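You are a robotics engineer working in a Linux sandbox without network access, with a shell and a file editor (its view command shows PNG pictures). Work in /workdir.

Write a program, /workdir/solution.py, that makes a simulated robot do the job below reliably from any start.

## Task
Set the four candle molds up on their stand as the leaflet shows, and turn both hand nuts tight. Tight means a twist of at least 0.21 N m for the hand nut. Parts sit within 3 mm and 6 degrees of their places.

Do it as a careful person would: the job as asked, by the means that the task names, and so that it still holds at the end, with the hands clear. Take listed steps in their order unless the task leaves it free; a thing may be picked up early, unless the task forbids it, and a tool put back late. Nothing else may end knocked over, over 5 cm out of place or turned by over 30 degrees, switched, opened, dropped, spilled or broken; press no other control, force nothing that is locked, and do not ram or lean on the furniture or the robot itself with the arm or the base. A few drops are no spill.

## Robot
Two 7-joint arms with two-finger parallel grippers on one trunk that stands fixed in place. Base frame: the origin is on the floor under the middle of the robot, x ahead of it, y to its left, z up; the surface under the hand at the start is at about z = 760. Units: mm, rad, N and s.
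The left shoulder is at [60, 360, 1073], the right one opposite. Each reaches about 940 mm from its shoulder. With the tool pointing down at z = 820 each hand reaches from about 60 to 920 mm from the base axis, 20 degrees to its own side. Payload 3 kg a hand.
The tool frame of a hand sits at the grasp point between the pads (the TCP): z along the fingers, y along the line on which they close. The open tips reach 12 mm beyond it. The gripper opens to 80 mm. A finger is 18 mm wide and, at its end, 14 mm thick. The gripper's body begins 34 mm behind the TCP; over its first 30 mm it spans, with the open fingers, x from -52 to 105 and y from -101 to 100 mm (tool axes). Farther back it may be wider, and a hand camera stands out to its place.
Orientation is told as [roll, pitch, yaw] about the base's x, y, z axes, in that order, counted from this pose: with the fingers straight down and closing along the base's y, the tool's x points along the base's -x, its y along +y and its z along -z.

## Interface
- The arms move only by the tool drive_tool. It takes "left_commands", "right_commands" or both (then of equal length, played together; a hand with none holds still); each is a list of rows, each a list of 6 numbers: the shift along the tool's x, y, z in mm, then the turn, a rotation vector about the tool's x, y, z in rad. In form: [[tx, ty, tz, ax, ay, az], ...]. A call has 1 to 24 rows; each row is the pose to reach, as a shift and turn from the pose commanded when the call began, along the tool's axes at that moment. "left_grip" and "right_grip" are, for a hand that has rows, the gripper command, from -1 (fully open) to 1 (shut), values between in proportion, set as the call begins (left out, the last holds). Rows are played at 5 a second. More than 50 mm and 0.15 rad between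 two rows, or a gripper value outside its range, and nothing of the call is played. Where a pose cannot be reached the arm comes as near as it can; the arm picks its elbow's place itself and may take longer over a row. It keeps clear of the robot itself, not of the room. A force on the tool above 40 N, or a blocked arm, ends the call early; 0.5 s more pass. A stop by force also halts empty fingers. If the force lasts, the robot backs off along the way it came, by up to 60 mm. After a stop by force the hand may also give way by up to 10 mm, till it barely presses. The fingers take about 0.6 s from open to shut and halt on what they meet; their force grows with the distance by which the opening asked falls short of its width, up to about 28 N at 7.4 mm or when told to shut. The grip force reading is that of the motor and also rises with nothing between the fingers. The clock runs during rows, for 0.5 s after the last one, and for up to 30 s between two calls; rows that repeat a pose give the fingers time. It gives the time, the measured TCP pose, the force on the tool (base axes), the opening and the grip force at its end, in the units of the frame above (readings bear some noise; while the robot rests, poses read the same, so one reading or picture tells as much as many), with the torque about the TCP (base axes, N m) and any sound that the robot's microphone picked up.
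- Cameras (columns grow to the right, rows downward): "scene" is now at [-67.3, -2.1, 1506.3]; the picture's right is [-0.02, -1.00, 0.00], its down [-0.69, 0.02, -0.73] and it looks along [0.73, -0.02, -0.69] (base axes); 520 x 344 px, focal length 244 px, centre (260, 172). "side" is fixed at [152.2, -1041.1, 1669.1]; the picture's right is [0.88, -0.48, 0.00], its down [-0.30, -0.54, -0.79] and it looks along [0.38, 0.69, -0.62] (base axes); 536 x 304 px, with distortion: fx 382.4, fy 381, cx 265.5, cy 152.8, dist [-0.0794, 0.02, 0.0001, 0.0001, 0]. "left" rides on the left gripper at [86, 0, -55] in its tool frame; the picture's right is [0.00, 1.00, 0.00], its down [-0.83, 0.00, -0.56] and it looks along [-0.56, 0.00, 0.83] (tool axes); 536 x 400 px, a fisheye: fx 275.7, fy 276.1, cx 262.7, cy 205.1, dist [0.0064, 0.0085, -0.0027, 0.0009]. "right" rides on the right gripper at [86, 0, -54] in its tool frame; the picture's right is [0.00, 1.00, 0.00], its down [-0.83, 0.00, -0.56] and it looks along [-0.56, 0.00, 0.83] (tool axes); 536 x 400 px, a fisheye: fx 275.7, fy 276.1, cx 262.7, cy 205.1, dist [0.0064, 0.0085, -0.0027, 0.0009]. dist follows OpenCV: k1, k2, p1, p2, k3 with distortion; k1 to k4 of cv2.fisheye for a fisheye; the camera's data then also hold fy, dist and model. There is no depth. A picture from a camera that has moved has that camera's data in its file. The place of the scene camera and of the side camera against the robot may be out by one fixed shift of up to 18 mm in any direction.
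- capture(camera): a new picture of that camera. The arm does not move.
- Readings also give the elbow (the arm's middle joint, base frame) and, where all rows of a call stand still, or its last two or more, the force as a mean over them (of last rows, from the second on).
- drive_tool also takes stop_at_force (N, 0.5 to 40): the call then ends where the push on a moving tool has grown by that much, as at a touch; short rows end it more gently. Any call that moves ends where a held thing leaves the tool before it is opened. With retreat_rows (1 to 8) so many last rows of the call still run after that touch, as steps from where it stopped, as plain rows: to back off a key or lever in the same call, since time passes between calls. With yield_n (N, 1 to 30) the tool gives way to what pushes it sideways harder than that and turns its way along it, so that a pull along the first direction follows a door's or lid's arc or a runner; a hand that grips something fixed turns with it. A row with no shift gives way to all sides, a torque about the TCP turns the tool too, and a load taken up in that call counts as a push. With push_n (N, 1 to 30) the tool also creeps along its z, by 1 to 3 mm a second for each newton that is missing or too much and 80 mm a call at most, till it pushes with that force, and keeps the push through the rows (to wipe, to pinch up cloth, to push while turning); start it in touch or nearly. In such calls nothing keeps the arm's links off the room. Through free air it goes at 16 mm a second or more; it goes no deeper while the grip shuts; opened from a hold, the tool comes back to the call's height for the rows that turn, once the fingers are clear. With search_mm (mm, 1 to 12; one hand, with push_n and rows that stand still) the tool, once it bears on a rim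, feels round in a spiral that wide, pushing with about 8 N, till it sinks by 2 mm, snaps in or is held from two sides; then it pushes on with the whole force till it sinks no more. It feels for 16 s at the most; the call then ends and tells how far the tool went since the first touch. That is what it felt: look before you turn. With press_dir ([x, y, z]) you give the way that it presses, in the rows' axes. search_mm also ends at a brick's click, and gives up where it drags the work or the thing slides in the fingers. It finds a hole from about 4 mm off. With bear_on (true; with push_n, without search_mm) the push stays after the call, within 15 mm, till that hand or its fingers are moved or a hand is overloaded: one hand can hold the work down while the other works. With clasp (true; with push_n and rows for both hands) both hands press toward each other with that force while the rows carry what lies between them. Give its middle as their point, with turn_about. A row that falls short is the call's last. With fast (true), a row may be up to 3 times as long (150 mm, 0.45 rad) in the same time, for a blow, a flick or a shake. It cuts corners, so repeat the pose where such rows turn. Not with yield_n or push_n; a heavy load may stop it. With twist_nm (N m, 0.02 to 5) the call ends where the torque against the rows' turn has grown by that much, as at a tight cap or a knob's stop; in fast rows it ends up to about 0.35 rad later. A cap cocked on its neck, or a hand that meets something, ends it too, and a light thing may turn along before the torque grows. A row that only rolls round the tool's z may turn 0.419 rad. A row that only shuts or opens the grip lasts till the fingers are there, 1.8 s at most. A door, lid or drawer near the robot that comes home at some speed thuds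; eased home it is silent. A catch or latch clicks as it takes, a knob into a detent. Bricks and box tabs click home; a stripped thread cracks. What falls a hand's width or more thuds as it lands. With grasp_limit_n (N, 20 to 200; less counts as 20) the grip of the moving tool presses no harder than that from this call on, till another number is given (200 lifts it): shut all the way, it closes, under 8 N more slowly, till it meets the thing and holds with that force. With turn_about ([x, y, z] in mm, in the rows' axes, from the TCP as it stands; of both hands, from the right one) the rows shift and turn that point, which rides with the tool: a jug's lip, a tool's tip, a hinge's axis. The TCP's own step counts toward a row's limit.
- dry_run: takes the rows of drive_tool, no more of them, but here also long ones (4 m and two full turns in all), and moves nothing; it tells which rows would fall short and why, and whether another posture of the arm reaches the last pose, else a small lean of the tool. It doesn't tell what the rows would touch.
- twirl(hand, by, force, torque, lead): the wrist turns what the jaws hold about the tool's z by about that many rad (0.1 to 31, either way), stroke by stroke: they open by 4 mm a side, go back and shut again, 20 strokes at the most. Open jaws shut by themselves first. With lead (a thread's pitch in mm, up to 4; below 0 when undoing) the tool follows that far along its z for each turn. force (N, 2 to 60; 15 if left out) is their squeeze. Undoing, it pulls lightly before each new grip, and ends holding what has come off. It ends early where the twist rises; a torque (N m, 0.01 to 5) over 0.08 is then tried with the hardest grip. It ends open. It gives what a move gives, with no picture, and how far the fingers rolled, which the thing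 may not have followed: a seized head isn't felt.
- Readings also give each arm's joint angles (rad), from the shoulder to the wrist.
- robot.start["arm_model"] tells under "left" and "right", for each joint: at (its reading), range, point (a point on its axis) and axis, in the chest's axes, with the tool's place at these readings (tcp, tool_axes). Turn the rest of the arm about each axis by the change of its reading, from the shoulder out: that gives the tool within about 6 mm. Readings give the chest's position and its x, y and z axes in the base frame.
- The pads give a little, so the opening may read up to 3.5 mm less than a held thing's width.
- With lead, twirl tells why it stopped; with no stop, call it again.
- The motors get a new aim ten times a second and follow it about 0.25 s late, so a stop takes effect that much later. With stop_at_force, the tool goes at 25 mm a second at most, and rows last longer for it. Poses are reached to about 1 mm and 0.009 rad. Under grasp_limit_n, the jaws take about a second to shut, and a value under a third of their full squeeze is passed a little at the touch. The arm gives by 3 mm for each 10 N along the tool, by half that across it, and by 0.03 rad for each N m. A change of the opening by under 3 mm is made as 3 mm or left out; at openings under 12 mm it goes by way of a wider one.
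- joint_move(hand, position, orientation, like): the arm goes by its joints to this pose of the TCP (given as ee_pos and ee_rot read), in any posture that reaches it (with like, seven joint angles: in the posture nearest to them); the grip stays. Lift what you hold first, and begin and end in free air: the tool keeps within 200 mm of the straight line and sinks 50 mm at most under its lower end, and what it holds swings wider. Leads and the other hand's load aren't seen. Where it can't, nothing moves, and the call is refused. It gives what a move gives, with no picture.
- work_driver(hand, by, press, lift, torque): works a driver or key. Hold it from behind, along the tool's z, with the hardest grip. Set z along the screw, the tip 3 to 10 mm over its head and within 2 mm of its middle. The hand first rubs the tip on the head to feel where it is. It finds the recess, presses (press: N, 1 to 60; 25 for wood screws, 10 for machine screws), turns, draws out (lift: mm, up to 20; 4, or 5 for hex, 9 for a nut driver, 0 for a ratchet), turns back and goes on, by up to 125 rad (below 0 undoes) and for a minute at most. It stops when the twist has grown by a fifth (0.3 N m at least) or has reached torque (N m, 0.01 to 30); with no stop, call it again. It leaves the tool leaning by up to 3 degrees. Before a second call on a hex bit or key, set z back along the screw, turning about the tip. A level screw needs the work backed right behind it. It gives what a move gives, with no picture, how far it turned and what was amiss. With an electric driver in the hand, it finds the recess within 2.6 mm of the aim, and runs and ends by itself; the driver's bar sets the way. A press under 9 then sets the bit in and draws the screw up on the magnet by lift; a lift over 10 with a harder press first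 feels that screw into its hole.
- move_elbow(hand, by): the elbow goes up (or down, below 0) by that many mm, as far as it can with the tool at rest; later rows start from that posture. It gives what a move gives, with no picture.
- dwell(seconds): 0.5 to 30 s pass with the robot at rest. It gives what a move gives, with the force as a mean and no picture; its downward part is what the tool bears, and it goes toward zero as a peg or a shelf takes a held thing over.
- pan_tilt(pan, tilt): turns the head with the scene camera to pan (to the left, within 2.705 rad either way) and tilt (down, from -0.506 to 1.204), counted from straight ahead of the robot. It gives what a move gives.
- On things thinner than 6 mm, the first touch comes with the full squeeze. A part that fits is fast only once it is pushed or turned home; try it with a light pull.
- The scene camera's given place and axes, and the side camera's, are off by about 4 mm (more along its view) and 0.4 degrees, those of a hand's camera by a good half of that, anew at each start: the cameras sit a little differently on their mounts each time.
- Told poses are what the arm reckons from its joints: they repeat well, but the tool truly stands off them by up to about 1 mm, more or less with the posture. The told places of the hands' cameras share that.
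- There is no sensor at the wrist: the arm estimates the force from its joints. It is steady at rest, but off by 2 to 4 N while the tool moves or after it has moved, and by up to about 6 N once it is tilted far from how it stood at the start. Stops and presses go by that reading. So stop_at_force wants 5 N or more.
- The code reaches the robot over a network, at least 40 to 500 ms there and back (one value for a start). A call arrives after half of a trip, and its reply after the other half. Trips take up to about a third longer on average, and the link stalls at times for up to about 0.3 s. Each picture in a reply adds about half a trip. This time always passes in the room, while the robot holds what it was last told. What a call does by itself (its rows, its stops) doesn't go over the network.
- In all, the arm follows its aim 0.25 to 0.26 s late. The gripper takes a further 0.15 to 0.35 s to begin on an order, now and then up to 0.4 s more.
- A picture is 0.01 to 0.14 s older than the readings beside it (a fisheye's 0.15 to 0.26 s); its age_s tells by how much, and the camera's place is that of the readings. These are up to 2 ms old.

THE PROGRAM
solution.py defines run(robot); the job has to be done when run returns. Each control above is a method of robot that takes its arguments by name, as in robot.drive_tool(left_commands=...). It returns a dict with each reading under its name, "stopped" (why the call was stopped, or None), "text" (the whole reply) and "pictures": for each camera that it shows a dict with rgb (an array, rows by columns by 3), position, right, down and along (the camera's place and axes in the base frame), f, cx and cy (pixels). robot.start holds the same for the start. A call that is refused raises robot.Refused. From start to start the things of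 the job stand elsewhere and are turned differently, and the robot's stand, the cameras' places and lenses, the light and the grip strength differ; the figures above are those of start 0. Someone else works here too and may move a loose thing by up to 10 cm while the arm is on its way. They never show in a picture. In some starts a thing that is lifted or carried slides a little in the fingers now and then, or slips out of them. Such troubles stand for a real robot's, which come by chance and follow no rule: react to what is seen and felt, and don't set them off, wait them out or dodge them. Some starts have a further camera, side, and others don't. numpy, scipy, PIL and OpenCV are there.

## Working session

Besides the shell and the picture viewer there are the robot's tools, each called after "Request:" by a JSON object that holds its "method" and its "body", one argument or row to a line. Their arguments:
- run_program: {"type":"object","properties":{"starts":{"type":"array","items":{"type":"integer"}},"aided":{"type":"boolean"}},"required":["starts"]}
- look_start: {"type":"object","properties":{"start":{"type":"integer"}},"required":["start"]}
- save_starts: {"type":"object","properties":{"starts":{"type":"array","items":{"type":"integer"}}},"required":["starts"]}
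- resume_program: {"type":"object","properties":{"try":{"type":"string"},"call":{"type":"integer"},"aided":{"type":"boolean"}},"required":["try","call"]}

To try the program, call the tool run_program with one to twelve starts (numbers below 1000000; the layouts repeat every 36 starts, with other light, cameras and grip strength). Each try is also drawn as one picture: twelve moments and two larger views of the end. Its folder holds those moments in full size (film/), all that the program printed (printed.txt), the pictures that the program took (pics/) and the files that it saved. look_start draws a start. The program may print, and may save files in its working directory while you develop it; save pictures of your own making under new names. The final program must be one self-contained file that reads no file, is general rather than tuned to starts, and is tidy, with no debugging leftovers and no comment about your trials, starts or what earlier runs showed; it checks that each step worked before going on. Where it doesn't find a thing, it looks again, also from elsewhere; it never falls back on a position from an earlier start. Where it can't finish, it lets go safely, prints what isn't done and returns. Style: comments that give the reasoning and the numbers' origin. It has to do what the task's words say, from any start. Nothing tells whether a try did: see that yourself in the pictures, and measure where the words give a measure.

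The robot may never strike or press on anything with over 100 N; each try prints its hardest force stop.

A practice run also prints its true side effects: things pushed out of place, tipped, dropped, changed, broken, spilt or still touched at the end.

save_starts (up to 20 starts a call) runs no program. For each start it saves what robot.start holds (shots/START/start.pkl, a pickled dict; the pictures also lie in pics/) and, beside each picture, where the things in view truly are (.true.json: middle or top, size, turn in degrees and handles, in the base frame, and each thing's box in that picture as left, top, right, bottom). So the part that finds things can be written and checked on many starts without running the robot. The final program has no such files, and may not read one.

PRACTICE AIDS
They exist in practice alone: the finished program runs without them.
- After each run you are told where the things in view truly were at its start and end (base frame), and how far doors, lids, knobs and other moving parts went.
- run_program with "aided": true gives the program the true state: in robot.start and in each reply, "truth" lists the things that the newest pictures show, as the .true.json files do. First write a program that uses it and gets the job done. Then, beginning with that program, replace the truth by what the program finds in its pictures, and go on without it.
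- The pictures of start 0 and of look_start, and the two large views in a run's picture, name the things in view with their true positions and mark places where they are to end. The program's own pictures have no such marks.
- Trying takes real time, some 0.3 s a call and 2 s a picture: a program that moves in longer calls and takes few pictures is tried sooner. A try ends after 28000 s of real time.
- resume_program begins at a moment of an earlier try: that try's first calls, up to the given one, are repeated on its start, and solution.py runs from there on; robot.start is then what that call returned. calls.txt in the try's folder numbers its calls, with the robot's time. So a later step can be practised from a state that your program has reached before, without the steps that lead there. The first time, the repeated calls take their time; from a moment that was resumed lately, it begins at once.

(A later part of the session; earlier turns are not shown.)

```bash
cd /workdir && cat src/f_scene.py
```

```text
# ---------------------------------------------------------------------------
# What lies where
# ---------------------------------------------------------------------------
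# The leaflet's steps in their order, with each part's places along the stand.
STEPS = {"plug": RING_Y, "pin": RING_Y, "tube": RING_Y, "bar": (0.0,), "nut": STUD_Y}
# Heights of a part's foot on the stand: where it first meets its place, and where it is home.
# A plug stands in its ring, a pin sinks 21 mm into the plug, a tube rests on the plug's flange
# and the bar on the tubes; a nut slides 7 mm onto its stud and is screwed down onto the bar.
MOUTH = {"plug": RING_TOP, "pin": 44.5, "tube": 44.5, "bar": STUD_TOP, "nut": STUD_TOP}
SEAT = {"plug": 19.5, "pin": 23.5, "tube": 33.5, "bar": 113.5, "nut": 131.0}
NUT_DOWN = SEAT["bar"] + BAR[2]
RACK_TOP = SEAT["pin"] + PIN_H
SPIN = {"nut": 10, "bar": 2}     # degrees that a fit may turn what is not round


class Part:
    """A loose part. A pin in the block knows its hole; moves counts its being set aside."""

    def __init__(self, kind, frame, hole=None):
        self.kind, self.frame, self.hole, self.moves = kind, frame, hole, 0

    @property
    def middle(self):
        return self.frame.out(HEIGHT[self.kind] / 2 * Z)


def leaning_pin(views, foot, others):
    """A pin in a hole about 22 mm deep. It leans by 2.5 degrees, any way."""
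    leans = [0 * X] + [np.radians(2.5) * rot_z(a) @ X for a in range(0, 360, 60)]
    fits = [fit(views, "pin", foot.moved(spin=lean), freedom((0.3, 0.3, 0.3), (2, 2, 0)), others,
                pivot=11) for lean in leans]
    return max(fits, key=lambda f: f.merit)


class Scene:
    def __init__(self):
        self.stand = self.board = self.block = None
        self.loose = []
        self.placed = {}      # (kind, place): the part's frame on the stand

    def things(self, *but):
        """All that is known, as (kind, frame), less the given parts, places or fixtures."""
        things = {"board": ("board", self.board), "block": ("block", self.block),
                  "stand": ("stand", self.stand)}
        things.update({key: (key[0], self.stand @ frame) for key, frame in self.placed.items()})
        things.update({part: (part.kind, part.frame) for part in self.loose})
        return [thing for key, thing in things.items() if key not in but and thing[1] is not None]

    def open_places(self, kind):
        return [y for y in STEPS[kind] if (kind, y) not in self.placed]

    def step(self):
        """The kind of part whose turn it is, or None when all are on the stand."""
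        return next((kind for kind in STEPS if self.open_places(kind)), None)

    def missing(self, kind):
        return len(self.open_places(kind)) - sum(part.kind == kind for part in self.loose)

    def seat(self, kind, y):
        """Pins and tubes go by their plug, which has 0.6 mm of play in its ring."""
        on_plug = kind in ("pin", "tube")
        xy = self.placed["plug", y].p[:2] if on_plug else (0, y)
        return self.stand @ Frame((*xy, SEAT[kind]))

    def find_stand(self, views):
        starts = spots(views, "stand", DESK_Z + BOARD[2], 2)
        starts += [self.stand] if self.stand is not None else []
        fits = [best_pose(views, "stand", [start],
                          [(kind, start @ frame) for (kind, _), frame in self.placed.items()])
                for start in starts]
        best = max(fits, key=lambda f: f.merit, default=None)
        if best is not None and best.score > 0.55:
            self.stand = best.frame
            return True
        return False

    def find_board(self, views):
        starts = [start.moved(-BOARD[2] * Z) for start in spots(views, "board", self.stand.p[2], 1)]
        found = best_pose(views, "board", starts, self.things("board"))
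        if found is None or found.score < 0.4:
            raise Trouble("the board was not found")
        self.board = found.frame
        block = self.board @ Frame(BLOCK_AT)
        self.block = best_pose(nearest_views(views, block.p), "block", [block], []).frame

    def unclaimed(self, margin, raised):
        """The cells of the search that are clear of known parts, on the desk or else on wood."""
        cells = self.board.into(GRID + self.stand.p[2] * Z)
        free = (SOLIDS["board"][0].distance(cells) < 150) & (cells[..., 0] > DESK_EDGE)
        free &= LEAFLET[1].distance(LEAFLET[0].into(cells)) > 0
        wood = np.zeros_like(free)
        for kind, frame in self.things("board"):
            level = GRID + frame.out(HEIGHT[kind] / 2 * Z)[2] * Z
            gap = SOLIDS[kind][0].distance(frame.into(level))
            if kind == "stand" or raised and kind in ("bar", "block"):
                wood |= gap < 0
            elif kind != "pin":
                free &= gap > margin
        return free & (wood == raised)

    def has_room(self, kind, frame, mm):
        """A real part rests on something and reaches into nothing, give or take so many mm."""
        skin = frame.out(np.vstack([solid.skin(5.0) for solid in SOLIDS[kind]]))
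        gaps = [(solid.distance(other.into(skin)).min(), other_kind == "stand" and solid.rounded)
                for other_kind, other in self.things() for solid in SOLIDS[other_kind]]
        gaps.append((skin[:, 2].min() - self.board.p[2], False))
        known = [Part(*thing).middle for thing in self.things()]
        return (min(gaps)[0] < mm and all(gap > -mm or hollow for gap, hollow in gaps)
                and all(np.linalg.norm(other - Part(kind, frame).middle) > 12 for other in known))

    def claim(self, kind, frame):
        if self.has_room(kind, frame, 4):
            self.loose.append(Part(kind, frame))

    def search(self, views, kind, raised):
        """Lists the parts of a kind that are plain to see, and gives back the doubtful ones.

        Raised, it looks for dropped ones on the stand, the bar and the block, all about 20 mm high.
        """
        if kind == "pin" and not raised:
            for hole in map(Frame, BLOCK_HOLES):
                foot = self.block @ hole
                found = leaning_pin(nearest_views(views, foot.p + 80 * Z), foot, self.things())
                if found.score > 0.6 and self.missing(kind) > 0:
                    self.loose.append(Part(kind, found.frame, hole))
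        if self.missing(kind) == 0:
            return []
        candidates, free = [], self.unclaimed(0.35 * WIDTH[kind], raised)
        floor = self.stand.p[2] + 20 * raised
        for sign in (sign for sign in SIGNS if sign.endswith(kind)):
            for spot in spots(views, sign, floor, self.missing(kind) + 4, free):
                if kind != "nut" or all(np.linalg.norm(spot.p - c[1].p) > 6 for c in candidates):
                    near = nearest_views(views, spot.p + SIGNS[sign][0] * Z, 4)
                    candidates.append((sign, spot, near))
        fits = {}
        for tipped in (False, True):
            for i, (sign, spot, near) in enumerate(candidates):
                if self.missing(kind) > 0 and not (i in fits and fits[i].score > 0.85):
                    found = best_pose(near, kind, resting_poses(sign, spot, tipped), self.things())
                    if found and (i not in fits or found.merit > fits[i].merit):
                        fits[i] = found
                    if i in fits and fits[i].score > (0.75 if tipped else 0.85):
                        if fits[i].frame.tilt < 1:
                            self.claim(kind, fits[i].frame)
        return sorted((f for f in fits.values() if f.score > 0.35), key=lambda f: -f.score)

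    def follow(self, part, views):
        """Measures a loose part anew as the hand nears it."""
        others, spin = self.things(part), SPIN.get(part.kind, 0)
        if part.hole is not None:
            self.block = fit(views, "block", self.block, freedom((2, 2, 0.5), (0, 0, 1)),
                             self.things("block")).frame
            found = leaning_pin(views, self.block @ part.hole, self.things(part))
        elif part.frame.tilt < 1:
            found = fit(views, part.kind, part.frame, freedom((5, 5, 0.7), (0, 0, spin)), others,
                        (9, 6, 4, 2.5, 2))
        else:
            free = freedom((1.5, 1.5, 1.5), (3, 3, spin), part.frame.R)
            found = fit(views, part.kind, part.frame, free, others)
        now = fit(views[-1:], part.kind, found.frame, freedom((0.5, 0.5, 0.5)), others, (3, 2))
        if now.refutes(0.5) or np.linalg.norm(found.frame.p - part.frame.p) > 10:
            raise Trouble(f"a {part.kind} is not where it was seen")
        part.frame = found.frame

    def follow_stand(self, views, in_hand):
        """Measures the stand anew: it is loose, and a push of 3 N shifts it."""
        found = fit(views, "stand", self.stand, freedom((4, 4, 0.3), (0, 0, 1.5)),
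                    self.things("stand") + in_hand, (9, 6, 4, 2.5, 2))
        if found.refutes(0.45):
            raise Trouble("the stand is not where it was seen")
        self.stand = found.frame

    def see_placed(self, views, kind, y, in_hand=()):
        """Tells whether a part is at its place on the stand, and keeps its pose if so."""
        seat, others = self.seat(kind, y), self.things((kind, y)) + list(in_hand)
        if kind == "pin":
            found = leaning_pin(views, seat, others)
        elif kind == "nut":       # at any turn, and anywhere down its thread
            found = max((fit(views, kind, seat.moved(-down * Z, spin * Z),
                             freedom((0.3, 0.3, 2), (0, 0, 12)), others, (6, 4, 2.5, 2))
                         for down in (1, 6) for spin in np.radians((0, 15, 30))),
                        key=lambda f: f.merit)
            seat = seat.moved(np.clip(found.frame.p[2] - seat.p[2], -8, 0) * Z)
        else:
            found = fit(views, kind, seat, freedom((0.7, 0.7, 0.7), (0, 0, SPIN.get(kind, 0))),
                        others, (6, 4, 2.5, 2))
        there = found.score > 0.55 and np.linalg.norm(found.frame.p - seat.p) < 3
        if there:
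            self.placed[kind, y] = self.stand.inv() @ found.frame
        return there

    def see_stuck(self, views, kind, y):
        """Lists a part that has caught on the rim of its place as loose, to be set in again."""
        depth = MOUTH[kind] - SEAT[kind]
        starts = [self.seat(kind, y).moved(share * depth * Z, 0.02 * X) for share in (0.5, 1)]
        found = best_pose(views, kind, starts, self.things())
        if found.score > 0.7 and found.count > 40 and self.missing(kind) > 0:
            self.loose.append(Part(kind, found.frame))
```

```bash
cd /workdir && cat src/g_job.py; cat dev_log.py mk.py ed.py rv.py
```

```text
# ---------------------------------------------------------------------------
# The job
# ---------------------------------------------------------------------------
# Where each hand looks from, as (shift from the stand, yaw, lean). The right one covers the
# stand, the pins and the nuts, the left one the plugs and tubes. Both see the stand from
# several sides, which tells how their cameras sit.
SURVEY = {
    "right": [((-40, 0, 200), 0, 0), ((-30, -30, 190), 90, -10), ((-10, 60, 190), 180, -25),
              ((-20, -200, 200), 170, -20), ((-110, -330, 200), 160, -10),
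              ((0, -250, 200), 60, 0)],
    "left": [((-30, 300, 200), -180, -25), ((-120, 220, 200), -180, -15),
             ((-40, 160, 200), -110, -10), ((-70, 180, 200), -20, 0)],
}
HELD_GAP = {"plug": (22, 33), "pin": (9, 15), "tube": (32, 39), "bar": (44, 51), "nut": (27, 35)}
# Where to try when a part meets the rim of its place: steps along and across the camera's view,
# and their size in mm, which is about the play that the place leaves.
NUDGES = np.array([(0, 0), (0, 0), (1, 0), (-1, 0), (0, 1), (0, -1), (2, 0), (-2, 0)])
PLAY = {"plug": 1.5, "pin": 3.5, "tube": 1.5, "bar": 1.2, "nut": 1.2}
PITCH = 1.25       # mm, of the M8 studs
# N m to ask for, try by try. The wrist only estimates the twist, so these lie well over the
# 0.21 of the task; the pads slip on the nut at 0.3 to 0.4, so a weak grip needs the lower one.
TWISTS = (0.35, 0.35, 0.35, 0.27, 0.27)
PARK_CLEAR = 165.0  # from a parked hand to the other one's fence: half a hand, and a wrist
MAX_TROUBLES = 10


class Move:
    """A planned carry: to a place on the stand, or with place None to a free spot."""

    def __init__(self, cost, hand, part, frame, take, put, place=None):
        self.cost, self.hand, self.part, self.put, self.place = cost, hand, part, put, place
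        self.frame, self.grip = frame, frame.inv() @ take


class Job:
    def __init__(self, robot):
        self.robot, self.scene = robot, Scene()
        self.right, self.left = Hand(robot, "right"), Hand(robot, "left")
        self.right.fence, self.left.fence = 185, -265
        self.hand = self.left     # the one at work; the other is parked
        self.load = None          # the part that it holds, in the tool's frame
        self.taken_from = None
        self.calibrated = False
        # A nut that is tightened alone levers the bar's far end up. So one is only run down,
        # then both are tightened, and the first of them is tried once more.
        self.nut_turns = [(STUD_Y[0], False), (STUD_Y[1], True), (STUD_Y[0], True),
                          (STUD_Y[1], True)]

    # -- Getting about ------------------------------------------------------
    def lowest(self, R):
        """How far below the TCP the hand and its load reach when it is turned so."""
        points = [hand_skin(self.hand.gap)]
        if self.load:
            points += [self.load.frame.out(solid.skin(8.0)) for solid in SOLIDS[self.load.kind]]
        return -(np.vstack(points) @ R[2]).min()

    def aloft(self, pose, *turned):
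        """The pose, at the height at which everything passes 20 mm over the tallest things."""
        floor = DESK_Z + BOARD[2] if self.scene.stand is None else self.scene.stand.p[2]
        z = floor + RACK_TOP + 20 + max(self.lowest(f.R) for f in (pose,) + turned)
        return self.hand.within(pose.moved(max(0.0, z - pose.p[2]) * Z), 3)

    def fly(self, goal):
        """Goes up, across and down to the goal; near either end it keeps to the vertical."""
        start, rise = self.hand.aim, RISE[self.load.kind] if self.load else 40
        ends = []
        for end, other in ((start, goal), (goal, start)):
            top = self.aloft(end, other)
            drawn_in = np.linalg.norm((top.p - end.p)[:2]) > 1 and top.p[2] > end.p[2] + rise
            ends.append([end.moved(rise * Z)] * int(drawn_in) + [top] * int(top.p[2] > end.p[2] + 1))
        self.hand.move(*ends[0], *ends[1][::-1], goal)

    def park(self):
        """Takes the hand high up to its side. Kept ahead, the left elbow stays off the wall."""
        if self.hand is self.left:
            self.fly(Frame((660, self.right.fence + PARK_CLEAR, 1200), tool_axes(-90)))
        else:
            self.fly(Frame((560, self.left.fence - PARK_CLEAR, 1200), tool_axes(90)))

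    def use(self, hand):
        if hand is not self.hand:
            self.park()
            self.hand = hand

    def look_from(self, point, yaw, lean):
        try:
            self.fly(self.hand.within(Frame(point, tool_axes(yaw, lean)), 15))
        except Trouble:      # an arm that only falls short still takes a useful picture
            if self.hand.stopped:
                raise
        return self.hand.look()

    # -- Looking ------------------------------------------------------------
    def find_stand(self):
        """Looks over the middle of the desk first, then to either side."""
        views = []
        for y in (-170, -30, -310) if self.hand is self.right else (-30, -130, 100):
            views.append(self.look_from((680, y, 1040), 0, -10))
            if self.scene.find_stand(views):
                return views
        raise Trouble("the stand was not found")

    def survey(self):
        """Finds the stand, the board and every part that is not yet in its place."""
        scene = self.scene
        scene.loose = []
        self.use(self.right)
        self.hand.grip(80)
        views = self.find_stand()
        centre = scene.stand.p if scene.board is None else scene.board.out((60, 0, BOARD[2]))
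        for hand in (self.right, self.left):
            self.use(hand)
            hand.grip(80)
            own = [self.look_from(centre + shift, *turned) for shift, *turned in SURVEY[hand.side]]
            own = views + own if hand is self.right else own
            if not self.calibrated:
                self.calibrate(own)
            views = own if hand is self.right else views + own
        self.calibrated = True
        if scene.board is None:
            scene.find_board(views)
            self.right.fence = scene.board.p[1] + BOARD[1] + 10
        step = scene.step()
        for y in scene.open_places(step) if step else ():
            near = nearest_views(views, scene.seat(step, y).out(HEIGHT[step] / 2 * Z))
            if not scene.see_placed(near, step, y):
                scene.see_stuck(near, step, y)
        for raised in (False, True):      # tall things first, as they hide the low ones
            doubts = [(kind, found) for kind in ("pin", "tube", "bar", "plug", "nut")
                      for found in scene.search(views, kind, raised)]
            for kind, found in doubts:
                if scene.missing(kind) > 0 and scene.has_room(kind, found.frame, 6):
                    self.inspect(Part(kind, found.frame), raised)

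    def calibrate(self, views):
        """The camera sits up to 3 mm off its told place. The right hand's view sets the stand."""
        first = self.hand is self.right
        free = freedom((6, 6, 4), (0, 0, 2)) if first else freedom((0.7, 0.7, 0.7), (0, 0, 0.1))
        found = fit(views, "stand", self.scene.stand, free, windows=(8, 6, 4, 2.5, 2, 2),
                    mount=Frame())
        if found.score < 0.5:
            raise Trouble("the stand is not where it was seen")
        self.hand.mount = found.mount
        for view in views:
            view.eye = view.told @ found.mount
        if first:
            self.scene.stand = found.frame

    def inspect(self, part, raised):
        """Looks at a tipped or doubtful part from three sides, and lists it if it is real."""
        scene, point = self.scene, part.middle + 100 * Z
        self.use(max((self.right, self.left), key=lambda hand: hand.slack(point, -Z)))
        hand, clutter, views = self.hand, Clutter(scene.things()), []
        hand.grip(80)
        for roll, lean in ((-90, 0), (0, 0), (130, -15)):
            yaw = -hand.sign * roll - hand.roll(point, DOWN)
            pose = hand.within(Frame(point, tool_axes(yaw, lean)), 10)
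            while clutter.clearance(hand, pose.p[None], pose.R[None], 80)[0] < 20:
                pose = hand.within(pose.moved(15 * Z), 10)
            self.fly(pose)
            views.append(hand.look())
        spot = Frame((*part.middle[:2], scene.stand.p[2] + 20 * raised), rot_z(part.frame.yaw))
        starts = [part.frame]
        if part.kind in ("plug", "nut"):
            starts += resting_poses(part.kind, spot, False) + resting_poses(part.kind, spot, True)
        found = best_pose(views, part.kind, starts, scene.things())
        if found.score > 0.68:
            scene.claim(part.kind, found.frame)

    def see_load(self, view):
        """Measures the part in the fingers, where it may have slid."""
        kind, held = self.load.kind, self.load.frame
        self.check_grip()
        if kind == "pin":      # the camera sees its sideways lean; the other is known from the pick
            leans = [Frame(held.p * [1, 0, 1] + tip * Y, turn(swing_to(
                held.R[:, 2], unit(held.R[:, 2] * [115, 0, 115] + (knob - tip) * Y))) @ held.R)
                for knob in (-0.5, 0, 0.5) for tip in np.arange(-8, 8.1, 0.4)]
            self.load.frame = max(leans, key=lambda f: rod_contrast(view, view.tool @ f))
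            return
        # The grip flattens a rubber plug to the jaws' opening.
        flat = np.diag([1, min(1, view.gap / 29.7) if kind == "plug" else 1, 1])
        start = view.tool @ Frame(R=flat) @ held
        # Between the pads a part can only slide, mostly downward, and turn about the closing line.
        spin = 1.0 if kind == "bar" else 0.1
        firm = freedom((0.4, 0.4, 0.4), (0.1, 0.15, spin), view.tool.R)
        slid = freedom((1.5, 0.3, 1.5), (0.1, 2.0, spin), view.tool.R)
        fits = [fit([view], kind, start.moved(-down * Z), free, pivot=held.into(3.5 * Z)[2])
                for down, free in [(0, firm)] + [(down, slid) for down in (0, 3, 6, 10)]]
        fits[0].merit += 0.07 * fits[0].count      # in doubt it has not slid
        found = max(fits, key=lambda f: f.merit)
        if found.score > 0.55:
            turned = found.frame.R @ np.linalg.inv(start.R)
            self.load.frame = view.tool.inv() @ Frame(found.frame.p, turned @ view.tool.R @ held.R)

    def check_grip(self):
        low, high = HELD_GAP[self.load.kind]
        if not low < self.hand.gap < high:
            raise Trouble(f"the {self.load.kind} is not in the fingers (opening {self.hand.gap})")

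    # -- Choosing the next move -----------------------------------------------
    def takes(self, hand, part, leans, without=()):
        """Yields (lean, cost, the part's frame, the tool's pose). A tube has two like ends."""
        clutter, frames = Clutter(self.scene.things(part, *without)), [part.frame]
        if part.kind == "tube" and part.frame.tilt > 45:
            frames.append(part.frame @ Frame(TUBE_H * Z, turn(np.pi * X)))
        for frame in frames:
            for lean, (cost, pose) in ways_to_take(hand, part.kind, frame, clutter, leans).items():
                yield lean, cost + 2 * (hand is not self.hand), frame, pose

    def puts(self, hands, kind, seats, leans, but=None):
        """All ways onto {place: seat}, as (cost, hand, place, lean, pose), the cheapest first."""
        clutter = Clutter(self.scene.things(but))
        ways = [(cost + 3 * abs(lean) * (kind == "nut"), hand, place, lean, pose)
                for hand in hands for place, seat in seats.items() for lean, (cost, pose) in
                ways_to_put(hand, kind, seat, clutter, leans).items()]
        return sorted(ways, key=lambda way: way[0])

    def moves_to_stand(self, kind):
        """Costs count from the cheapest way to put a part there, as that cannot be avoided."""
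        scene, leans = self.scene, leans_for(kind, True)
        seats = {y: scene.seat(kind, y) for y in scene.open_places(kind)}
        puts = self.puts((self.right, self.left), kind, seats, leans)
        return [Move(cost + put_cost - puts[0][0], hand, part, frame, take, put, y)
                for hand in (self.right, self.left) if any(way[1] is hand for way in puts)
                for part in scene.loose if part.kind == kind
                for lean, cost, frame, take in self.takes(hand, part, leans)
                for put_cost, put_hand, y, put_lean, put in puts
                if put_hand is hand and put_lean == lean]

    def free_spots(self, clutter, near, shun=np.zeros((0, 3))):
        """A few places on the board with room round them, best where both hands reach."""
        cells = np.mgrid[-120:61:15, -320:321:15].reshape(2, -1).T
        points = self.scene.board.out(np.c_[cells, np.full(len(cells), BOARD[2])])
        taken = np.vstack([clutter.points, shun])
        low = cKDTree(taken[:, :2]).query(points[:, :2])[0]
        tall = cKDTree(taken[taken[:, 2] > points[0, 2] + 35, :2]).query(points[:, :2])[0]
        reach = np.minimum(*(hand.slack(points + 30 * Z, -Z) for hand in (self.right, self.left)))
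        worth = (np.minimum(low, 50) + np.minimum(tall, 110) + 0.5 * np.minimum(reach, 20)
                 - 0.05 * np.linalg.norm(points - near, axis=1))
        worth[low < 30] = -np.inf
        found = []
        while len(found) < 3 and np.isfinite(worth.max()):
            found.append(Frame(points[np.argmax(worth)]))
            worth[np.linalg.norm(points - found[-1].p, axis=1) < 60] = -np.inf
        return found

    def moves_aside(self, part, *shun):
        """Moves that stand a part up at a free spot; a low one may be let go leaning."""
        if part.kind not in STANDS_UP or part.moves > 2:
            return []
        spots = dict(enumerate(self.free_spots(Clutter(self.scene.things()), part.middle, *shun)))
        moves = []
        for hand in (self.right, self.left):
            takes = list(self.takes(hand, part, LEANS))
            puts = self.puts([hand], part.kind, spots, LEANS, part) if takes else []
            moves += [Move(cost + put_cost + 0.5 * abs(lean - put_lean) + 15 * part.moves,
                           hand, part, frame, take, put)
                      for lean, cost, frame, take in takes for put_cost, _, _, put_lean, put in puts
                      if abs(lean - put_lean) <= STANDS_UP[part.kind]]
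        return moves

    def moves_to_make_room(self, parts):
        """Moves that take a tube away from where a hand would be to pick one of these parts."""
        scene = self.scene
        tubes = [other for other in scene.loose if other.kind == "tube" and other not in parts]
        wishes = [(cost, hand, pose) for hand in (self.right, self.left) for part in parts
                  for _, cost, _, pose in self.takes(hand, part, LEANS, tubes)]
        if not wishes or not tubes:
            return []
        _, hand, pose = min(wishes, key=lambda wish: wish[0])
        wrist = hand.wrist(pose.p, pose.R[:, 2])
        arm = wrist + np.arange(0, 200, 20)[:, None] * unit(hand.shoulder - wrist)
< truncated lines 275-386 >
...   """Lowers the load till it touches down under this pose, and lets it go."""
        low = min((pose @ self.load.frame).out(solid.skin(4.0))[:, 2].min()
                  for solid in SOLIDS[self.load.kind])
        pose = pose.moved((self.scene.stand.p[2] - low) * Z)
        self.fly(pose.moved(22 * Z))
        self.check_grip()
        self.hand.feel(pose.moved(-5 * Z), force=5)
        self.let_go()

    def set_aside(self, pose):
        """Stands the load on the board, and finds it again when it is free."""
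        scene, load = self.scene, self.load
        self.lower(pose)
        spot = Frame((*Part(load.kind, pose @ load.frame).middle[:2], scene.stand.p[2]))
        starts = [start.moved((dx, dy, 0)) for start in resting_poses(load.kind, spot, False)
                  for dx, dy in ((0, 0), (6, 0), (-6, 0), (0, 6), (0, -6))]
        found = best_pose([self.hand.look()], load.kind, starts, scene.things())
        if found.score < 0.7:
            raise Trouble(f"the {load.kind} does not stand where it was set down")
        scene.loose.append(Part(load.kind, Frame((*found.frame.p[:2], spot.p[2]), found.frame.R)))
        scene.loose[-1].moves = load.moves + 1

    def ways_down(self, seats):
        """The ways onto these seats for the load, leaning in the fingers as it does now."""
        axis = self.load.frame.R[:, 2]
        lean = np.degrees(np.arctan2(-axis[0], -axis[2]))
        return self.puts([self.hand], self.load.kind, seats, [lean])

    def carry(self, move):
        scene, kind, y = self.scene, move.part.kind, move.place
        self.use(move.hand)
        self.take(move)
        if y is None:
            return self.set_aside(move.put)
        try:
            self.insert(y, move.put)
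        except Trouble as trouble:      # with the part still in hand, the stand may have moved
            self.check_grip()
            print("Trying again:", trouble)
            self.find_stand()
            ways = self.ways_down({y: scene.seat(kind, y) for y in scene.open_places(kind)})
            if not ways:
                raise
            _, _, y, _, pose = ways[0]
            self.insert(y, pose)
        self.let_go()
        self.see_in_place(kind, y)

    def see_in_place(self, kind, y):
        view = self.hand.look()
        self.scene.placed.pop((kind, y), None)
        self.scene.follow_stand([view], [(kind, self.scene.seat(kind, y))])
        if not self.scene.see_placed([view], kind, y):
            raise Trouble(f"the {kind} is not seen in its place")

    def twirl(self, by, twist):
        """Turns the nut between the fingers; tells whether the twist rose that high."""
        hand = self.hand
        while by > 1:
            reply = self.robot.twirl(hand=hand.side, by=float(min(by, 31)), force=20, torque=twist,
                                     lead=PITCH)
            hand.read(reply)
            hand.aim = hand.pose
            if hand.stopped:
                return "torque" in hand.stopped
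            by -= max(reply["fingers rolled"], 1)
        return False

    def turn_nut(self, y, tight):
        """Turns a nut tight, or only runs it down to about a millimetre over the bar."""
        scene = self.scene

        def seat():
            return scene.stand @ Frame((0, y, scene.placed["nut", y].p[2]))

        ways = self.puts((self.right, self.left), "nut", {y: seat()}, leans_for("nut", True),
                         ("nut", y))
        if not ways:
            raise Trouble("no hand reaches a nut on its stud")
        _, hand, _, _, pose = ways[0]
        grip, done = seat().inv() @ pose, False
        self.use(hand)
        for twist in TWISTS + (None,):
            self.fly((seat() @ grip).moved(RISE["nut"] * Z))
            hand.grip(WIDTH["nut"] + OPEN_BY)
            self.see_in_place("nut", y)
            over = scene.placed["nut", y].p[2] - NUT_DOWN
            if over < 2 and (done or not tight):
                return
            if twist is None:
                raise Trouble("a nut does not come down tight")
            if hand.feel((seat() @ grip).moved(20 * Z), seat() @ grip, force=10):
                raise Trouble("the fingers met something on the way to a nut")
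            done = self.twirl((over + (3 if tight else -1)) / PITCH * 2 * np.pi, twist)
            hand.move(hand.aim.moved(RISE["nut"] * Z), step=15)

    def free_hand(self):
        """Gets the hand up and empty. A bar goes back on its rests, the rest to a free spot."""
        hand = self.hand
        try:
            self.fly(self.aloft(hand.aim))
        except Trouble:      # the way straight up is barred: rise toward the shoulder
            hand.move(self.aloft(hand.aim.moved(80 * unit(hand.shoulder - hand.aim.p))))
        if self.load and hand.gap > 5:
            seats = [self.taken_from] if self.load.kind == "bar" else self.free_spots(
                Clutter(self.scene.things()), hand.aim.p)
            ways = self.ways_down(dict(enumerate(seats)))
            self.lower(ways[0][-1] if ways else hand.within(self.holding(seats[0], hand.aim, 0), 5))
        self.load = None

    def work(self):
        troubles, lost = 0, True
        while troubles < MAX_TROUBLES:
            try:
                if lost:
                    self.free_hand()
                    self.survey()
                    lost = False
                if self.scene.step():
                    self.carry(self.next_move(self.scene.step()))
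                elif self.nut_turns:
                    self.turn_nut(*self.nut_turns[0])
                    self.nut_turns.pop(0)
                else:
                    break
            except (Trouble, self.robot.Refused) as trouble:
                print("Looking again:", trouble)
                troubles, lost = troubles + 1, True
        try:
            self.free_hand()
            self.park()
        except (Trouble, self.robot.Refused) as trouble:
            print("The hand is not parked:", trouble)
        undone = [f"{len(self.scene.open_places(kind))} {kind}(s) not in place" for kind in STEPS
                  if self.scene.open_places(kind)] + ["the nuts not tight"] * bool(self.nut_turns)
        print("Not done: " + ", ".join(undone) if undone else "Done.")


def run(robot):
    Job(robot).work()


# ======== development harness ========
import pickle, time, os, traceback, sys
NAME={'plug':'mold plug','tube':'mold tube','nut':'hand nut','pin':'wick pin','bar':'clamp bar','stand':'mold stand'}
LOG=open('log.txt','w'); G={'truth':[],'calls':0,'t':0,'elbow':0,'views':[]}
def log(*a): print('[%d %.0fs]'%(G['calls'],G['t']),*a,file=LOG,flush=True)
np.set_printoptions(precision=1,suppress=True,linewidth=200)
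class Spy:
    def __init__(s,r): s.r=r; s.start=r.start; s.Refused=r.Refused
    def __getattr__(s,n):
        def call(**k):
            G['calls']+=1; r=getattr(s.r,n)(**k); G['t']=r.get('time',G['t'])
            if 'truth' in r and n=='capture': G['truth']=r['truth']
            if 'left_elbow' in r: G['elbow']=max(G['elbow'],r['left_elbow'][1])
            if r['stopped'] and 'stop_at_force' not in k or n=='twirl': log('  stop',n,r['stopped'],[l for l in r['text'].split('\n') if 'rolled' in l or 'strokes' in l],*([r[k['hand']+'_ee_pos'],r[k['hand']+'_torque']] if n=='twirl' else []))
            for l in r['text'].split('\n'):
                if 'sound' in l or 'heard' in l or 'left the' in l: log('  SOUND',l)
            return r
        return call
def true_near(kind,frame):
    c=frame.out(Z*({'stand':69}.get(kind) or HEIGHT[kind]/2)); T=[t for t in G['truth'] if t['name']==NAME.get(kind) and 'size' in t]
    if not T: return ''
    t=min(T,key=lambda t:np.linalg.norm(np.array(t['centre'])-c)); return 'err %s tilt %.1f/%d'%(c-t['centre'],frame.tilt,t['tilt'])
_fit=fit
def fit(views,kind,*a,**k):
    f=_fit(views,kind,*a,**k); f.serial=G['n']=G.get('n',0)+1; G[kind]=f; return f
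_lp=leaning_pin
def leaning_pin(*a):
    G['pin']=f=_lp(*a); return f
_bp=best_pose
def best_pose(v,kind,*a):
    f=_bp(v,kind,*a)
    if f: G[kind]=f
    return f
def wrap_(cls,name,after=None,before=None):
    f=getattr(cls,name)
    def g(s,*a,**k):
        if before: before(s,*a,**k)
        try: r=f(s,*a,**k)
        except Trouble as e:
            if after and cls is Scene: log('  FAIL',name,e,{k:'%.2f/%d'%(G[k].score,G[k].count) for k in HEIGHT if k in G})
            raise
        if after: after(s,r,*a,**k)
        return r
    setattr(cls,name,g)
sc=lambda k:'%.2f/%d'%(G[k].score,G[k].count)
def _look(h,v): G['views'].append(dict(call=G['calls'],side=h.side,tool=(v.tool.p,v.tool.R),gap=v.gap,mount=(h.mount.p,h.mount.R)))
wrap_(Hand,'look',_look)
wrap_(Hand,'feel',lambda h,r,*g,force:log('   feel',force,r,'off',h.pose.p-g[-1].p,'gap',h.gap,(h.stopped or '')[:60] if r and 'touch' not in (h.stopped or '') else ''))
wrap_(Scene,'follow',lambda s,r,p,v:log('   follow',p.kind,p.frame.p,sc(p.kind),true_near(p.kind,p.frame)))
wrap_(Scene,'follow_stand',lambda s,r,*a:log('   stand',s.stand.p,'%.2f'%s.stand.yaw,sc('stand')))
wrap_(Scene,'see_placed',lambda s,r,v,k,y,*a:log('   placed',k,y,r,(s.placed[k,y].p if r else s.stand.into(G[k].frame.p))-[0,y,SEAT[k]],sc(k),true_near(k,s.stand@s.placed[k,y]) if r else ''))
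wrap_(Job,'see_load',lambda j,r,v:log('   load',j.load.frame.p,sc(j.load.kind),(v.tool@j.load.frame).p,true_near(j.load.kind,v.tool@j.load.frame)))
wrap_(Scene,'see_stuck',lambda s,r,v,k,y:log('   stuck?',k,y,sc(k)))
wrap_(Job,'calibrate',lambda j,r,v:log(' calib',j.hand.side,j.hand.mount.p,G['stand'].frame.p,sc('stand')))
wrap_(Job,'inspect',lambda j,r,p,up:log(' inspect',p.kind,p.middle,'%.0f'%p.frame.tilt,up,sc(p.kind)))
wrap_(Job,'survey',lambda j,r:log('SURVEY board',j.scene.board.p,'block',j.scene.block.p,' '.join('%s(%d,%d,%d|%d)'%(p.kind,*p.middle,p.frame.tilt) for p in j.scene.loose),'missing',{k:j.scene.missing(k) for k in STEPS if j.scene.missing(k)}))
def _save(j,kind):
    hs=[{k:v for k,v in h.__dict__.items() if k!='robot'} for h in(j.right,j.left)]
    def plain(o):
        if isinstance(o,Frame): return ('F',o.p,o.R)
        if isinstance(o,Part): return ('P',plain(o.__dict__))
        if isinstance(o,dict): return {k:plain(v) for k,v in o.items()}
        if isinstance(o,(list,tuple)): return type(o)(plain(v) for v in o)
        return o
    G.setdefault('states',{})[G['calls']]=plain(dict(hands=hs,scene=j.scene.__dict__,side=j.hand.side,turns=j.nut_turns))
def _move(j,m,kind): log('MOVE',m.part.kind,m.hand.side,m.part.middle,'->',m.place if m.place is not None else m.put.p,'cost %.1f'%m.cost,'yaw %.0f->%.0f'%((m.frame@m.grip).yaw,m.put.yaw),'lean %.0f'%np.degrees(np.arctan2(-m.grip.R[2,0],-m.grip.R[2,2])))
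wrap_(Job,'next_move',_move,_save)
wrap_(Job,'turn_nut',before=lambda j,y,t:(_save(j,0),log('MOVE turn',y,t)))
_mv=Hand.move
def _fr(h,f): return '%s yaw %.0f z %s roll %.0f slack %.0f'%(f.p,f.yaw,np.round(f.R[:,2]*100),h.roll(f.p,f.R),h.slack(f.p,f.R[:,2]))
def _mvlog(h,*goals,**k):
    a=h.aim
    try: _mv(h,*goals,**k)
    except Trouble:
        log('  STUCK from',_fr(h,a),'at',_fr(h,h.pose),'goals',[_fr(h,g) for g in goals],[l for l in h.said.split('\n') if not l.startswith(('chest','head','right_' if h.sign>0 else 'left_'))]); raise
    if G.get('dry'): log('  moved',_fr(h,h.pose),[l for l in h.said.split('\n') if l.startswith((h.side+'_joint',h.side+'_elbow'))])
Hand.move=_mvlog
_print=print
def print(*a,**k):
    _print(*a,**k)
    if 'file' not in k: log('PRINT',*a)
MAX_TROUBLES=5
RESUME=None
def run(robot):
    j=Job(Spy(robot)); t=time.process_time()
    if RESUME:
        def back(o):
            if isinstance(o,tuple) and o and isinstance(o[0],str) and o[0]=='F': return Frame(o[1],o[2])
            if isinstance(o,tuple) and o and isinstance(o[0],str) and o[0]=='P': p=Part.__new__(Part); p.__dict__.update(back(o[1])); return p
            if isinstance(o,dict): return {k:back(v) for k,v in o.items()}
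            if isinstance(o,(list,tuple)): return type(o)(back(v) for v in o)
            return o
        s=back(pickle.loads(RESUME[1])); G['calls']=RESUME[0]
        for h,d in zip((j.right,j.left),s['hands']): h.__dict__.update(d)
        j.scene.__dict__.update(s['scene']); j.hand=getattr(j,s['side']); j.calibrated=True; j.nut_turns=s.get('turns',j.nut_turns)
        real=j.survey; j.survey=lambda:setattr(j,'survey',real); free=j.free_hand; j.free_hand=lambda:setattr(j,'free_hand',free)
    try: j.work()
    finally:
        log('END cpu %.0f'%(time.process_time()-t),'elbow',G['elbow'],sorted(j.scene.placed))
        pickle.dump(dict(views=G['views'],states=G.get('states')),open('state.pkl','wb'))
import sys,glob,pickle
s=''.join(open(f).read() for f in sorted(glob.glob('/workdir/src/*.py')))
if 'final' not in sys.argv:
    d=open('/workdir/dev_log.py').read()
    if len(sys.argv)>2:
        st=pickle.load(open(f'/workdir/runs/{sys.argv[1]}/state.pkl','rb'))['states']; c=int(sys.argv[2])
        d=d.replace('RESUME=None','RESUME=(%d,%r)'%(c,pickle.dumps(st[c])))
    s+=d
open('/workdir/solution.py','w').write(s); compile(s,'solution.py','exec')
def sub(p,old,new):
    p='/workdir/src/'+p; s=open(p).read(); assert s.count(old)==1,(p,old,s.count(old)); open(p,'w').write(s.replace(old,new))
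def between(p,a,b,new):
    p='/workdir/src/'+p; s=open(p).read(); i=s.index(a); j=s.index(b,i) if b else len(s); open(p,'w').write(s[:i]+new+s[j:])
# views and states of a run, for offline work
from dbg import *
import sys,time,glob,os,json
g=load(*sorted(os.path.basename(f) for f in glob.glob('/workdir/src/*.py'))); globals().update(g)
np.set_printoptions(precision=1,suppress=True,linewidth=200)
def back(o):
    if isinstance(o,tuple) and o and isinstance(o[0],str) and o[0]=='F': return Frame(o[1],o[2])
    if isinstance(o,tuple) and o and isinstance(o[0],str) and o[0]=='P': p=Part.__new__(Part); p.__dict__.update(back(o[1])); return p
    if isinstance(o,dict): return {k:back(v) for k,v in o.items()}
    if isinstance(o,(list,tuple)): return type(o)(back(v) for v in o)
    return o
class Run:
    def __init__(s,name):
        s.d=sorted(glob.glob('/workdir/runs/%s*'%name))[0]; st=pickle.load(open(s.d+'/state.pkl','rb')); s.states=st['states'] or {}
        fs=sorted((f for f in glob.glob(s.d+'/pics/*.png') if not os.path.basename(f).startswith('000')),key=lambda f:int(os.path.basename(f).split('_')[0]))
        s.meta=st['views']; s.files=fs[-len(s.meta):] if len(fs)>=len(s.meta) else fs
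        s.mounts={m['side']:Frame(*m['mount']) for m in s.meta}
    def views(s,a,b=None):
        out=[]
        for m,f in zip(s.meta,s.files):
            if a<=m['call']<=(b or a):
                p=json.load(open(f[:-4]+'.json')); p['rgb']=np.array(Image.open(f).convert('RGB'))
                v=View(p,Frame(*m['tool']),m['gap'],s.mounts[m['side']]); v.call=m['call']; v.side=m['side']; out.append(v)
        return out
    def scene(s,call):
        c=max(k for k in s.states if k<=call); sc=Scene(); sc.__dict__.update(back(s.states[c])['scene']); return sc
```

```bash
cd /workdir && sed -n 272,390p src/g_job.py
```

```text
        _, hand, pose = min(wishes, key=lambda wish: wish[0])
        wrist = hand.wrist(pose.p, pose.R[:, 2])
        arm = wrist + np.arange(0, 200, 20)[:, None] * unit(hand.shoulder - wrist)
        shun = np.vstack([pose.out(hand_skin(50)), arm - 65 * Z])
        shun = shun[shun[:, 2] < scene.stand.p[2] + TUBE_H + 25]
        near = cKDTree(shun[:, :2])
        return [move for tube in tubes if near.query(tube.middle[:2])[0] < TUBE_R + 30
                for move in self.moves_aside(tube, shun)]

    def next_move(self, kind):
        """The cheapest carry to the stand, or else one that makes such a carry possible."""
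        def cheapest(moves):
            return min(moves, key=lambda move: move.cost, default=None)

        direct = cheapest(self.moves_to_stand(kind))
        if direct and direct.cost < 30:
            return direct
        parts = [part for part in self.scene.loose if part.kind == kind]
        moves = [move for part in parts for move in self.moves_aside(part)]
        if not moves or cheapest(moves).cost > 35:
            moves += self.moves_to_make_room(parts)
        aside = cheapest(moves)
        if direct and (not aside or direct.cost < aside.cost + 25):
            return direct
        if not aside:
            raise Trouble(f"no {kind} was found that a hand can take to the stand")
        return aside

    # -- Handling -------------------------------------------------------------
    def take(self, move):
        """Picks the part up, measuring it three times on the way down."""
        hand, scene, part, views = self.hand, self.scene, move.part, []

        def measure():
            views.append(hand.look())
            scene.follow(part, views)
            return part.frame @ move.grip

        part.frame = move.frame
        self.fly(self.aloft(part.frame @ move.grip))
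        hand.grip(WIDTH[part.kind] + OPEN_BY)
        self.fly(measure().moved(35 * Z))
        pose = measure()
        if hand.feel(pose.moved(25 * Z), pose, force=10):
            raise Trouble(f"the fingers met something on the way to a {part.kind}")
        if np.linalg.norm(measure().p - pose.p) > 3:
            raise Trouble(f"a {part.kind} has shifted between the fingers")
        hand.grip(0)
        # The pads draw the part into their middle plane.
        held = hand.pose.inv() @ part.frame
        axis = held.R[:, 2]
        held = Frame(held.p * [1, 0, 1], turn(swing_to(axis, unit(axis * [1, 0, 1]))) @ held.R)
        self.load = Part(part.kind, held, part.hole)
        self.load.moves, self.taken_from = part.moves, part.frame
        scene.loose.remove(part)
        self.check_grip()
        hand.move(pose.moved(30 * Z), step=15)

    def holding(self, seat, pose, height):
        """The tool's pose, near the given one, that holds the load upright over a seat."""
        R = pose.R @ self.load.frame.R
        R = turn(swing_to(R[:, 2], Z)) @ R
        if self.load.kind == "bar":
            R = rot_z(wrap(seat.yaw - Frame(R=R).yaw, 180)) @ R
        return Frame(seat.p + height * Z, R) @ self.load.frame.inv()

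    def insert(self, y, pose):
        """Sets the load into its place. Where it meets a rim, it looks again and tries beside."""
        hand, scene, kind = self.hand, self.scene, self.load.kind
        depth = MOUTH[kind] - SEAT[kind]

        def at(height, nudge=(0, 0)):
            across = rot_z(pose.yaw) @ (*nudge, 0)
            return self.holding(scene.seat(kind, y).moved(across), pose, height)

        def measure():
            view = hand.look()
            self.see_load(view)
            in_hand = [(kind, view.tool @ self.load.frame)]
            if kind != "bar" or len(seen) == 0:
                scene.follow_stand([view], in_hand)
            if kind in ("pin", "tube"):
                scene.see_placed([view], "plug", y, in_hand)
            seen.append(view)

        def height():
            self.check_grip()
            return (hand.pose @ self.load.frame).p[2] - scene.seat(kind, y).p[2]

        seen = []
        self.fly(self.aloft(hand.aim if kind == "bar" else at(0)))
        measure()
        self.fly(at(RACK_TOP + 8 - SEAT[kind]) if kind in ("tube", "bar") else at(depth + 8))
        if kind == "tube" and hand.feel(at(depth + 8), force=8):
            raise Trouble("the tube met something on its way over the pin")
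        for nudge in NUDGES * PLAY[kind]:
            measure()
            start = height()
            hand.feel(at(start - 3, nudge), at(-4, nudge), force=6)
            for force in (12, 18):      # past the rim, but wedged
                if 0.8 < height() < depth - 0.5:
                    hand.feel(hand.aim.moved(-12 * Z), force=force)
            if height() < 0.4 * depth:
                break
            hand.move(hand.aim.moved((start - height()) * Z), step=15)
        else:
            raise Trouble(f"the {kind} does not go into its place")

    def let_go(self):
        self.hand.grip(WIDTH[self.load.kind] + 8)
        self.load = None
        self.hand.move(self.hand.aim.moved(40 * Z), step=20)

    def lower(self, pose):
        """Lowers the load till it touches down under this pose, and lets it go."""
        low = min((pose @ self.load.frame).out(solid.skin(4.0))[:, 2].min()
                  for solid in SOLIDS[self.load.kind])
        pose = pose.moved((self.scene.stand.p[2] - low) * Z)
        self.fly(pose.moved(22 * Z))
```

```bash
cd /workdir && ls runs | grep 019; grep -v "   feel\|   load\|   stand\|   follow\|   placed" runs/019_start107/log.txt | cut -c1-900 | tail -32
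```

```text
019_start100
019_start107
019_start76
019_start77
019_start78
019_start80
019_start90
019_start91
019_start92
019_start93
019_start97
019_start98
[89 219s] MOVE plug right [779.4  75.9 786.8] -> -96.0 cost 4.9 yaw -150->140 lean -22
[107 252s] MOVE plug right [566.2  73.4 783.6] -> 96.0 cost 4.9 yaw -1->-130 lean -38
[126 288s] MOVE pin right [ 809.9 -423.8  839.8] -> 32.0 cost 0.7 yaw 40->60 lean -0
[145 326s] MOVE pin right [ 808.9 -479.   839.9] -> -32.0 cost 0.9 yaw 30->50 lean -0
[162 356s] MOVE pin right [ 856.3 -478.8  839.9] -> -96.0 cost 2.1 yaw 130->70 lean -7
[181 389s] MOVE pin right [ 858.6 -423.8  839.9] -> 96.0 cost 2.6 yaw 140->120 lean -15
[198 417s] MOVE tube right [810.2 136.9 814.3] -> -32.0 cost 10.8 yaw -160->180 lean -45
[220 460s] MOVE tube left [868.   86.1 813.8] -> 32.0 cost 24.8 yaw 110->170 lean -60
[247 519s] MOVE tube left [873.2  28.1 814.5] -> [694.4  82.9 854.9] cost 10.8 yaw 150->-80 lean -30
[262 553s] MOVE tube right [693.9  84.8 815.2] -> -96.0 cost 4.2 yaw 170->-90 lean -22
[286 602s] MOVE tube left [744.5 195.2 780.6] -> [723.1  41.9 854.4] cost 32.4 yaw 89->-70 lean 53
[289 618s]   stop drive_tool stopped in row 23 (left hand): the arm was blocked; the commanded pose is now the measured one []
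[289 618s]   STUCK from [ 660.   329.5 1200. ] yaw -90 z [  -0.    0. -100.] roll -42 slack 101 at [732.1 250.2 995.6] yaw 60 z [-26. -45. -85.] roll 103 slack 61 goals ['[745.3 235.3 956.2] yaw 89 z [ -1. -60. -80.] roll 118 slack 112'] ['time: 618.0', 'left_ee_pos: [732.2, 250.0, 995.3]', 'left_ee_rot: [0.005, 0.546, 1.049]', 'left_contact_force: [0.9, -0.9, 0.2]', 'left_torque: [-0.08, -0.15, -0.25]', 'left_finger_gap: 44.5', 'left_gripper_force: 0.1', 'left_joint angles: [-0.108, 0.661, 0.194, 1.326, 0.367, 1.436, 1.009]', 'left_elbow: [318.0, 372.0, 1273.1]', "left joints allow a turn about the tool's z of: [5.236, -1.047]", 'the left forearm leant on something, up to 13 N', 'stops so far: 1', 'stopped in row 23 (left hand): the arm was blocked; the commanded pose is now the measured one']
[289 618s] PRINT Looking again: the left arm did not get to its goal: stopped in row 23 (left hand): the arm was blocked; the commanded pose is now the measured one
[317 670s]    stuck? tube 96.0 0.28/331
[323 696s]   stop drive_tool stopped in row 23 (left hand): the arm was blocked (forearm on something outside); the commanded pose is now the measured one []
[323 696s]   STUCK from [744.3 194.8 881.3] yaw -58 z [  -0.    0. -100.] roll 0 slack 97 at [744.  192.9 955.5] yaw 179 z [ 25.  -1. -97.] roll -119 slack 141 goals ['[744.3 194.8 955.3] yaw -58 z [  -0.    0. -100.] roll 0 slack 91', '[744.6 194.9 955.3] yaw 171 z [ 26.  -4. -97.] roll -129 slack 144', '[744.6 194.9 881.3] yaw 171 z [ 26.  -4. -97.] roll -128 slack 147'] ['time: 696.1', 'left_ee_pos: [744.1, 192.7, 955.2]', 'left_ee_rot: [0.004, 0.248, 3.121]', 'left_contact_force: [0.2, 0.0, -1.7]', 'left_torque: [-0.08, -0.24, -0.28]', 'left_finger_gap: 80.0', 'left_gripper_force: 0.0', 'left_joint angles: [-0.284, 0.574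, 0.606, 1.749, -0.552, 0.724, -2.574]', 'left_elbow: [292.0, 378.8, 1302.1]', "left joints allow a turn about the tool's z of: [1.222, -5.411]", 'the left forearm leant on something, up to 22 N', 'stops so far: 2', 'stopped in row 23 (left hand): the arm was blocked 
[323 696s] PRINT Looking again: the left arm did not get to its goal: stopped in row 23 (left hand): the arm was blocked (forearm on something outside); the commanded pose is now the measured one
[351 745s]    stuck? tube 96.0 0.26/342
[357 772s]   stop drive_tool stopped in row 22 (left hand): the arm was blocked (forearm on something outside); the commanded pose is now the measured one []
[357 772s]   STUCK from [744.6 194.8 881.2] yaw -58 z [   0.    0. -100.] roll 0 slack 97 at [743.7 188.5 956.4] yaw -174 z [ 23.   3. -97.] roll -110 slack 135 goals ['[744.6 194.8 955. ] yaw -58 z [   0.    0. -100.] roll 0 slack 91', '[744.7 195.1 955. ] yaw 171 z [ 26.  -4. -97.] roll -129 slack 144', '[744.7 195.1 880.9] yaw 171 z [ 26.  -4. -97.] roll -128 slack 147'] ['time: 771.8', 'left_ee_pos: [743.8, 188.3, 956.1]', 'left_ee_rot: [-0.005, 0.232, -3.039]', 'left_contact_force: [-0.5, -1.8, -1.9]', 'left_torque: [0.01, -0.23, -0.19]', 'left_finger_gap: 80.0', 'left_gripper_force: 0.0', 'left_joint angles: [-0.265, 0.585, 0.607, 1.717, -0.583, 0.782, -2.424]', 'left_elbow: [295.2, 375.2, 1299.0]', "left joints allow a turn about the tool's z of: [1.396, -5.236]", 'the left forearm leant on something, up to 37 N', 'hardest press of base, trunk or arm so far: 32 N', 'stops so far: 
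[357 772s] PRINT Looking again: the left arm did not get to its goal: stopped in row 22 (left hand): the arm was blocked (forearm on something outside); the commanded pose is now the measured one
[385 821s]    stuck? tube 96.0 0.30/351
[391 847s]   stop drive_tool stopped in row 21 (left hand): the arm was blocked; the commanded pose is now the measured one []
[391 847s]   STUCK from [744.6 195.7 880.4] yaw -59 z [  -0.    1. -100.] roll 0 slack 97 at [744.6 193.2 956.1] yaw -168 z [ 21.   4. -98.] roll -104 slack 132 goals ['[744.6 195.7 954.8] yaw -59 z [  -0.    1. -100.] roll 0 slack 90', '[744.5 195.3 954.8] yaw 171 z [ 26.  -4. -97.] roll -129 slack 145', '[744.5 195.3 880.6] yaw 171 z [ 26.  -4. -97.] roll -128 slack 148'] ['time: 846.6', 'left_ee_pos: [744.7, 193.0, 955.8]', 'left_ee_rot: [0.002, 0.221, -2.927]', 'left_contact_force: [0.3, 0.7, -3.2]', 'left_torque: [-0.14, -0.15, -0.09]', 'left_finger_gap: 80.0', 'left_gripper_force: 0.2', 'left_joint angles: [-0.288, 0.599, 0.634, 1.703, -0.611, 0.817, -2.304]', 'left_elbow: [297.0, 379.0, 1296.9]', "left joints allow a turn about the tool's z of: [1.571, -5.236]", 'the left forearm leant on something, up to 11 N', 'hardest press of base, trunk or arm so far: 32 N', 'stops so far: 4'
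[391 847s] PRINT Looking again: the left arm did not get to its goal: stopped in row 21 (left hand): the arm was blocked; the commanded pose is now the measured one
[419 895s]    stuck? tube 96.0 0.27/346
[425 922s]   stop drive_tool stopped in row 20 (left hand): the arm was blocked (forearm on something outside); the commanded pose is now the measured one []
[425 922s]   STUCK from [744.9 195.3 880.7] yaw -58 z [  -0.    0. -100.] roll 0 slack 96 at [742.4 188.4 954.3] yaw -164 z [ 20.   6. -98.] roll -99 slack 129 goals ['[744.9 195.3 953.6] yaw -58 z [  -0.    0. -100.] roll 0 slack 90', '[744.8 195.3 953.6] yaw 171 z [ 26.  -4. -97.] roll -129 slack 145', '[744.8 195.3 880.8] yaw 171 z [ 26.  -4. -97.] roll -128 slack 147'] ['time: 922.4', 'left_ee_pos: [742.5, 188.2, 954.0]', 'left_ee_rot: [-0.005, 0.211, -2.864]', 'left_contact_force: [0.3, -0.7, -0.7]', 'left_torque: [-0.01, -0.22, -0.12]', 'left_finger_gap: 80.0', 'left_gripper_force: 0.2', 'left_joint angles: [-0.248, 0.599, 0.606, 1.688, -0.6, 0.843, -2.239]', 'left_elbow: [298.1, 371.9, 1296.0]', "left joints allow a turn about the tool's z of: [1.571, -5.061]", 'the left forearm leant on something, up to 41 N', 'hardest press of base, trunk or arm so far: 35 N', 'stops so far: 5',
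[425 922s] PRINT Looking again: the left arm did not get to its goal: stopped in row 20 (left hand): the arm was blocked (forearm on something outside); the commanded pose is now the measured one
[427 927s] PRINT Not done: 1 tube(s) not in place, 1 bar(s) not in place, 2 nut(s) not in place, the nuts not tight
[427 927s] END cpu 148 elbow 379.0 [('pin', -96.0), ('pin', -32.0), ('pin', 32.0), ('pin', 96.0), ('plug', -96.0), ('plug', -32.0), ('plug', 32.0), ('plug', 96.0), ('tube', -96.0), ('tube', -32.0), ('tube', 32.0)]
```

```bash
cd /workdir && ls runs/019_start107 runs/019_start107/film | head -40; ls runs/019_start107/pics | head -8; ls shots | head -50
```

```text
runs/019_start107:
calls.txt
film
film.png
log.txt
pics
printed.txt
solution.py
state.pkl

runs/019_start107/film:
00_0s.png
01_26s.png
02_80s.png
03_126s.png
04_165s.png
05_217s.png
06_278s.png
07_353s.png
08_438s.png
09_625s.png
10_777s.png
11_927s.png
000_left.json
000_left.png
000_right.json
000_right.png
000_scene.json
000_scene.png
000_side.json
000_side.png
0
1
10
11
12
13
14
15
16
17
18
19
2
20
21
22
23
24
25
26
27
28
29
3
30
31
32
33
34
35
4
5
6
7
8
9
```

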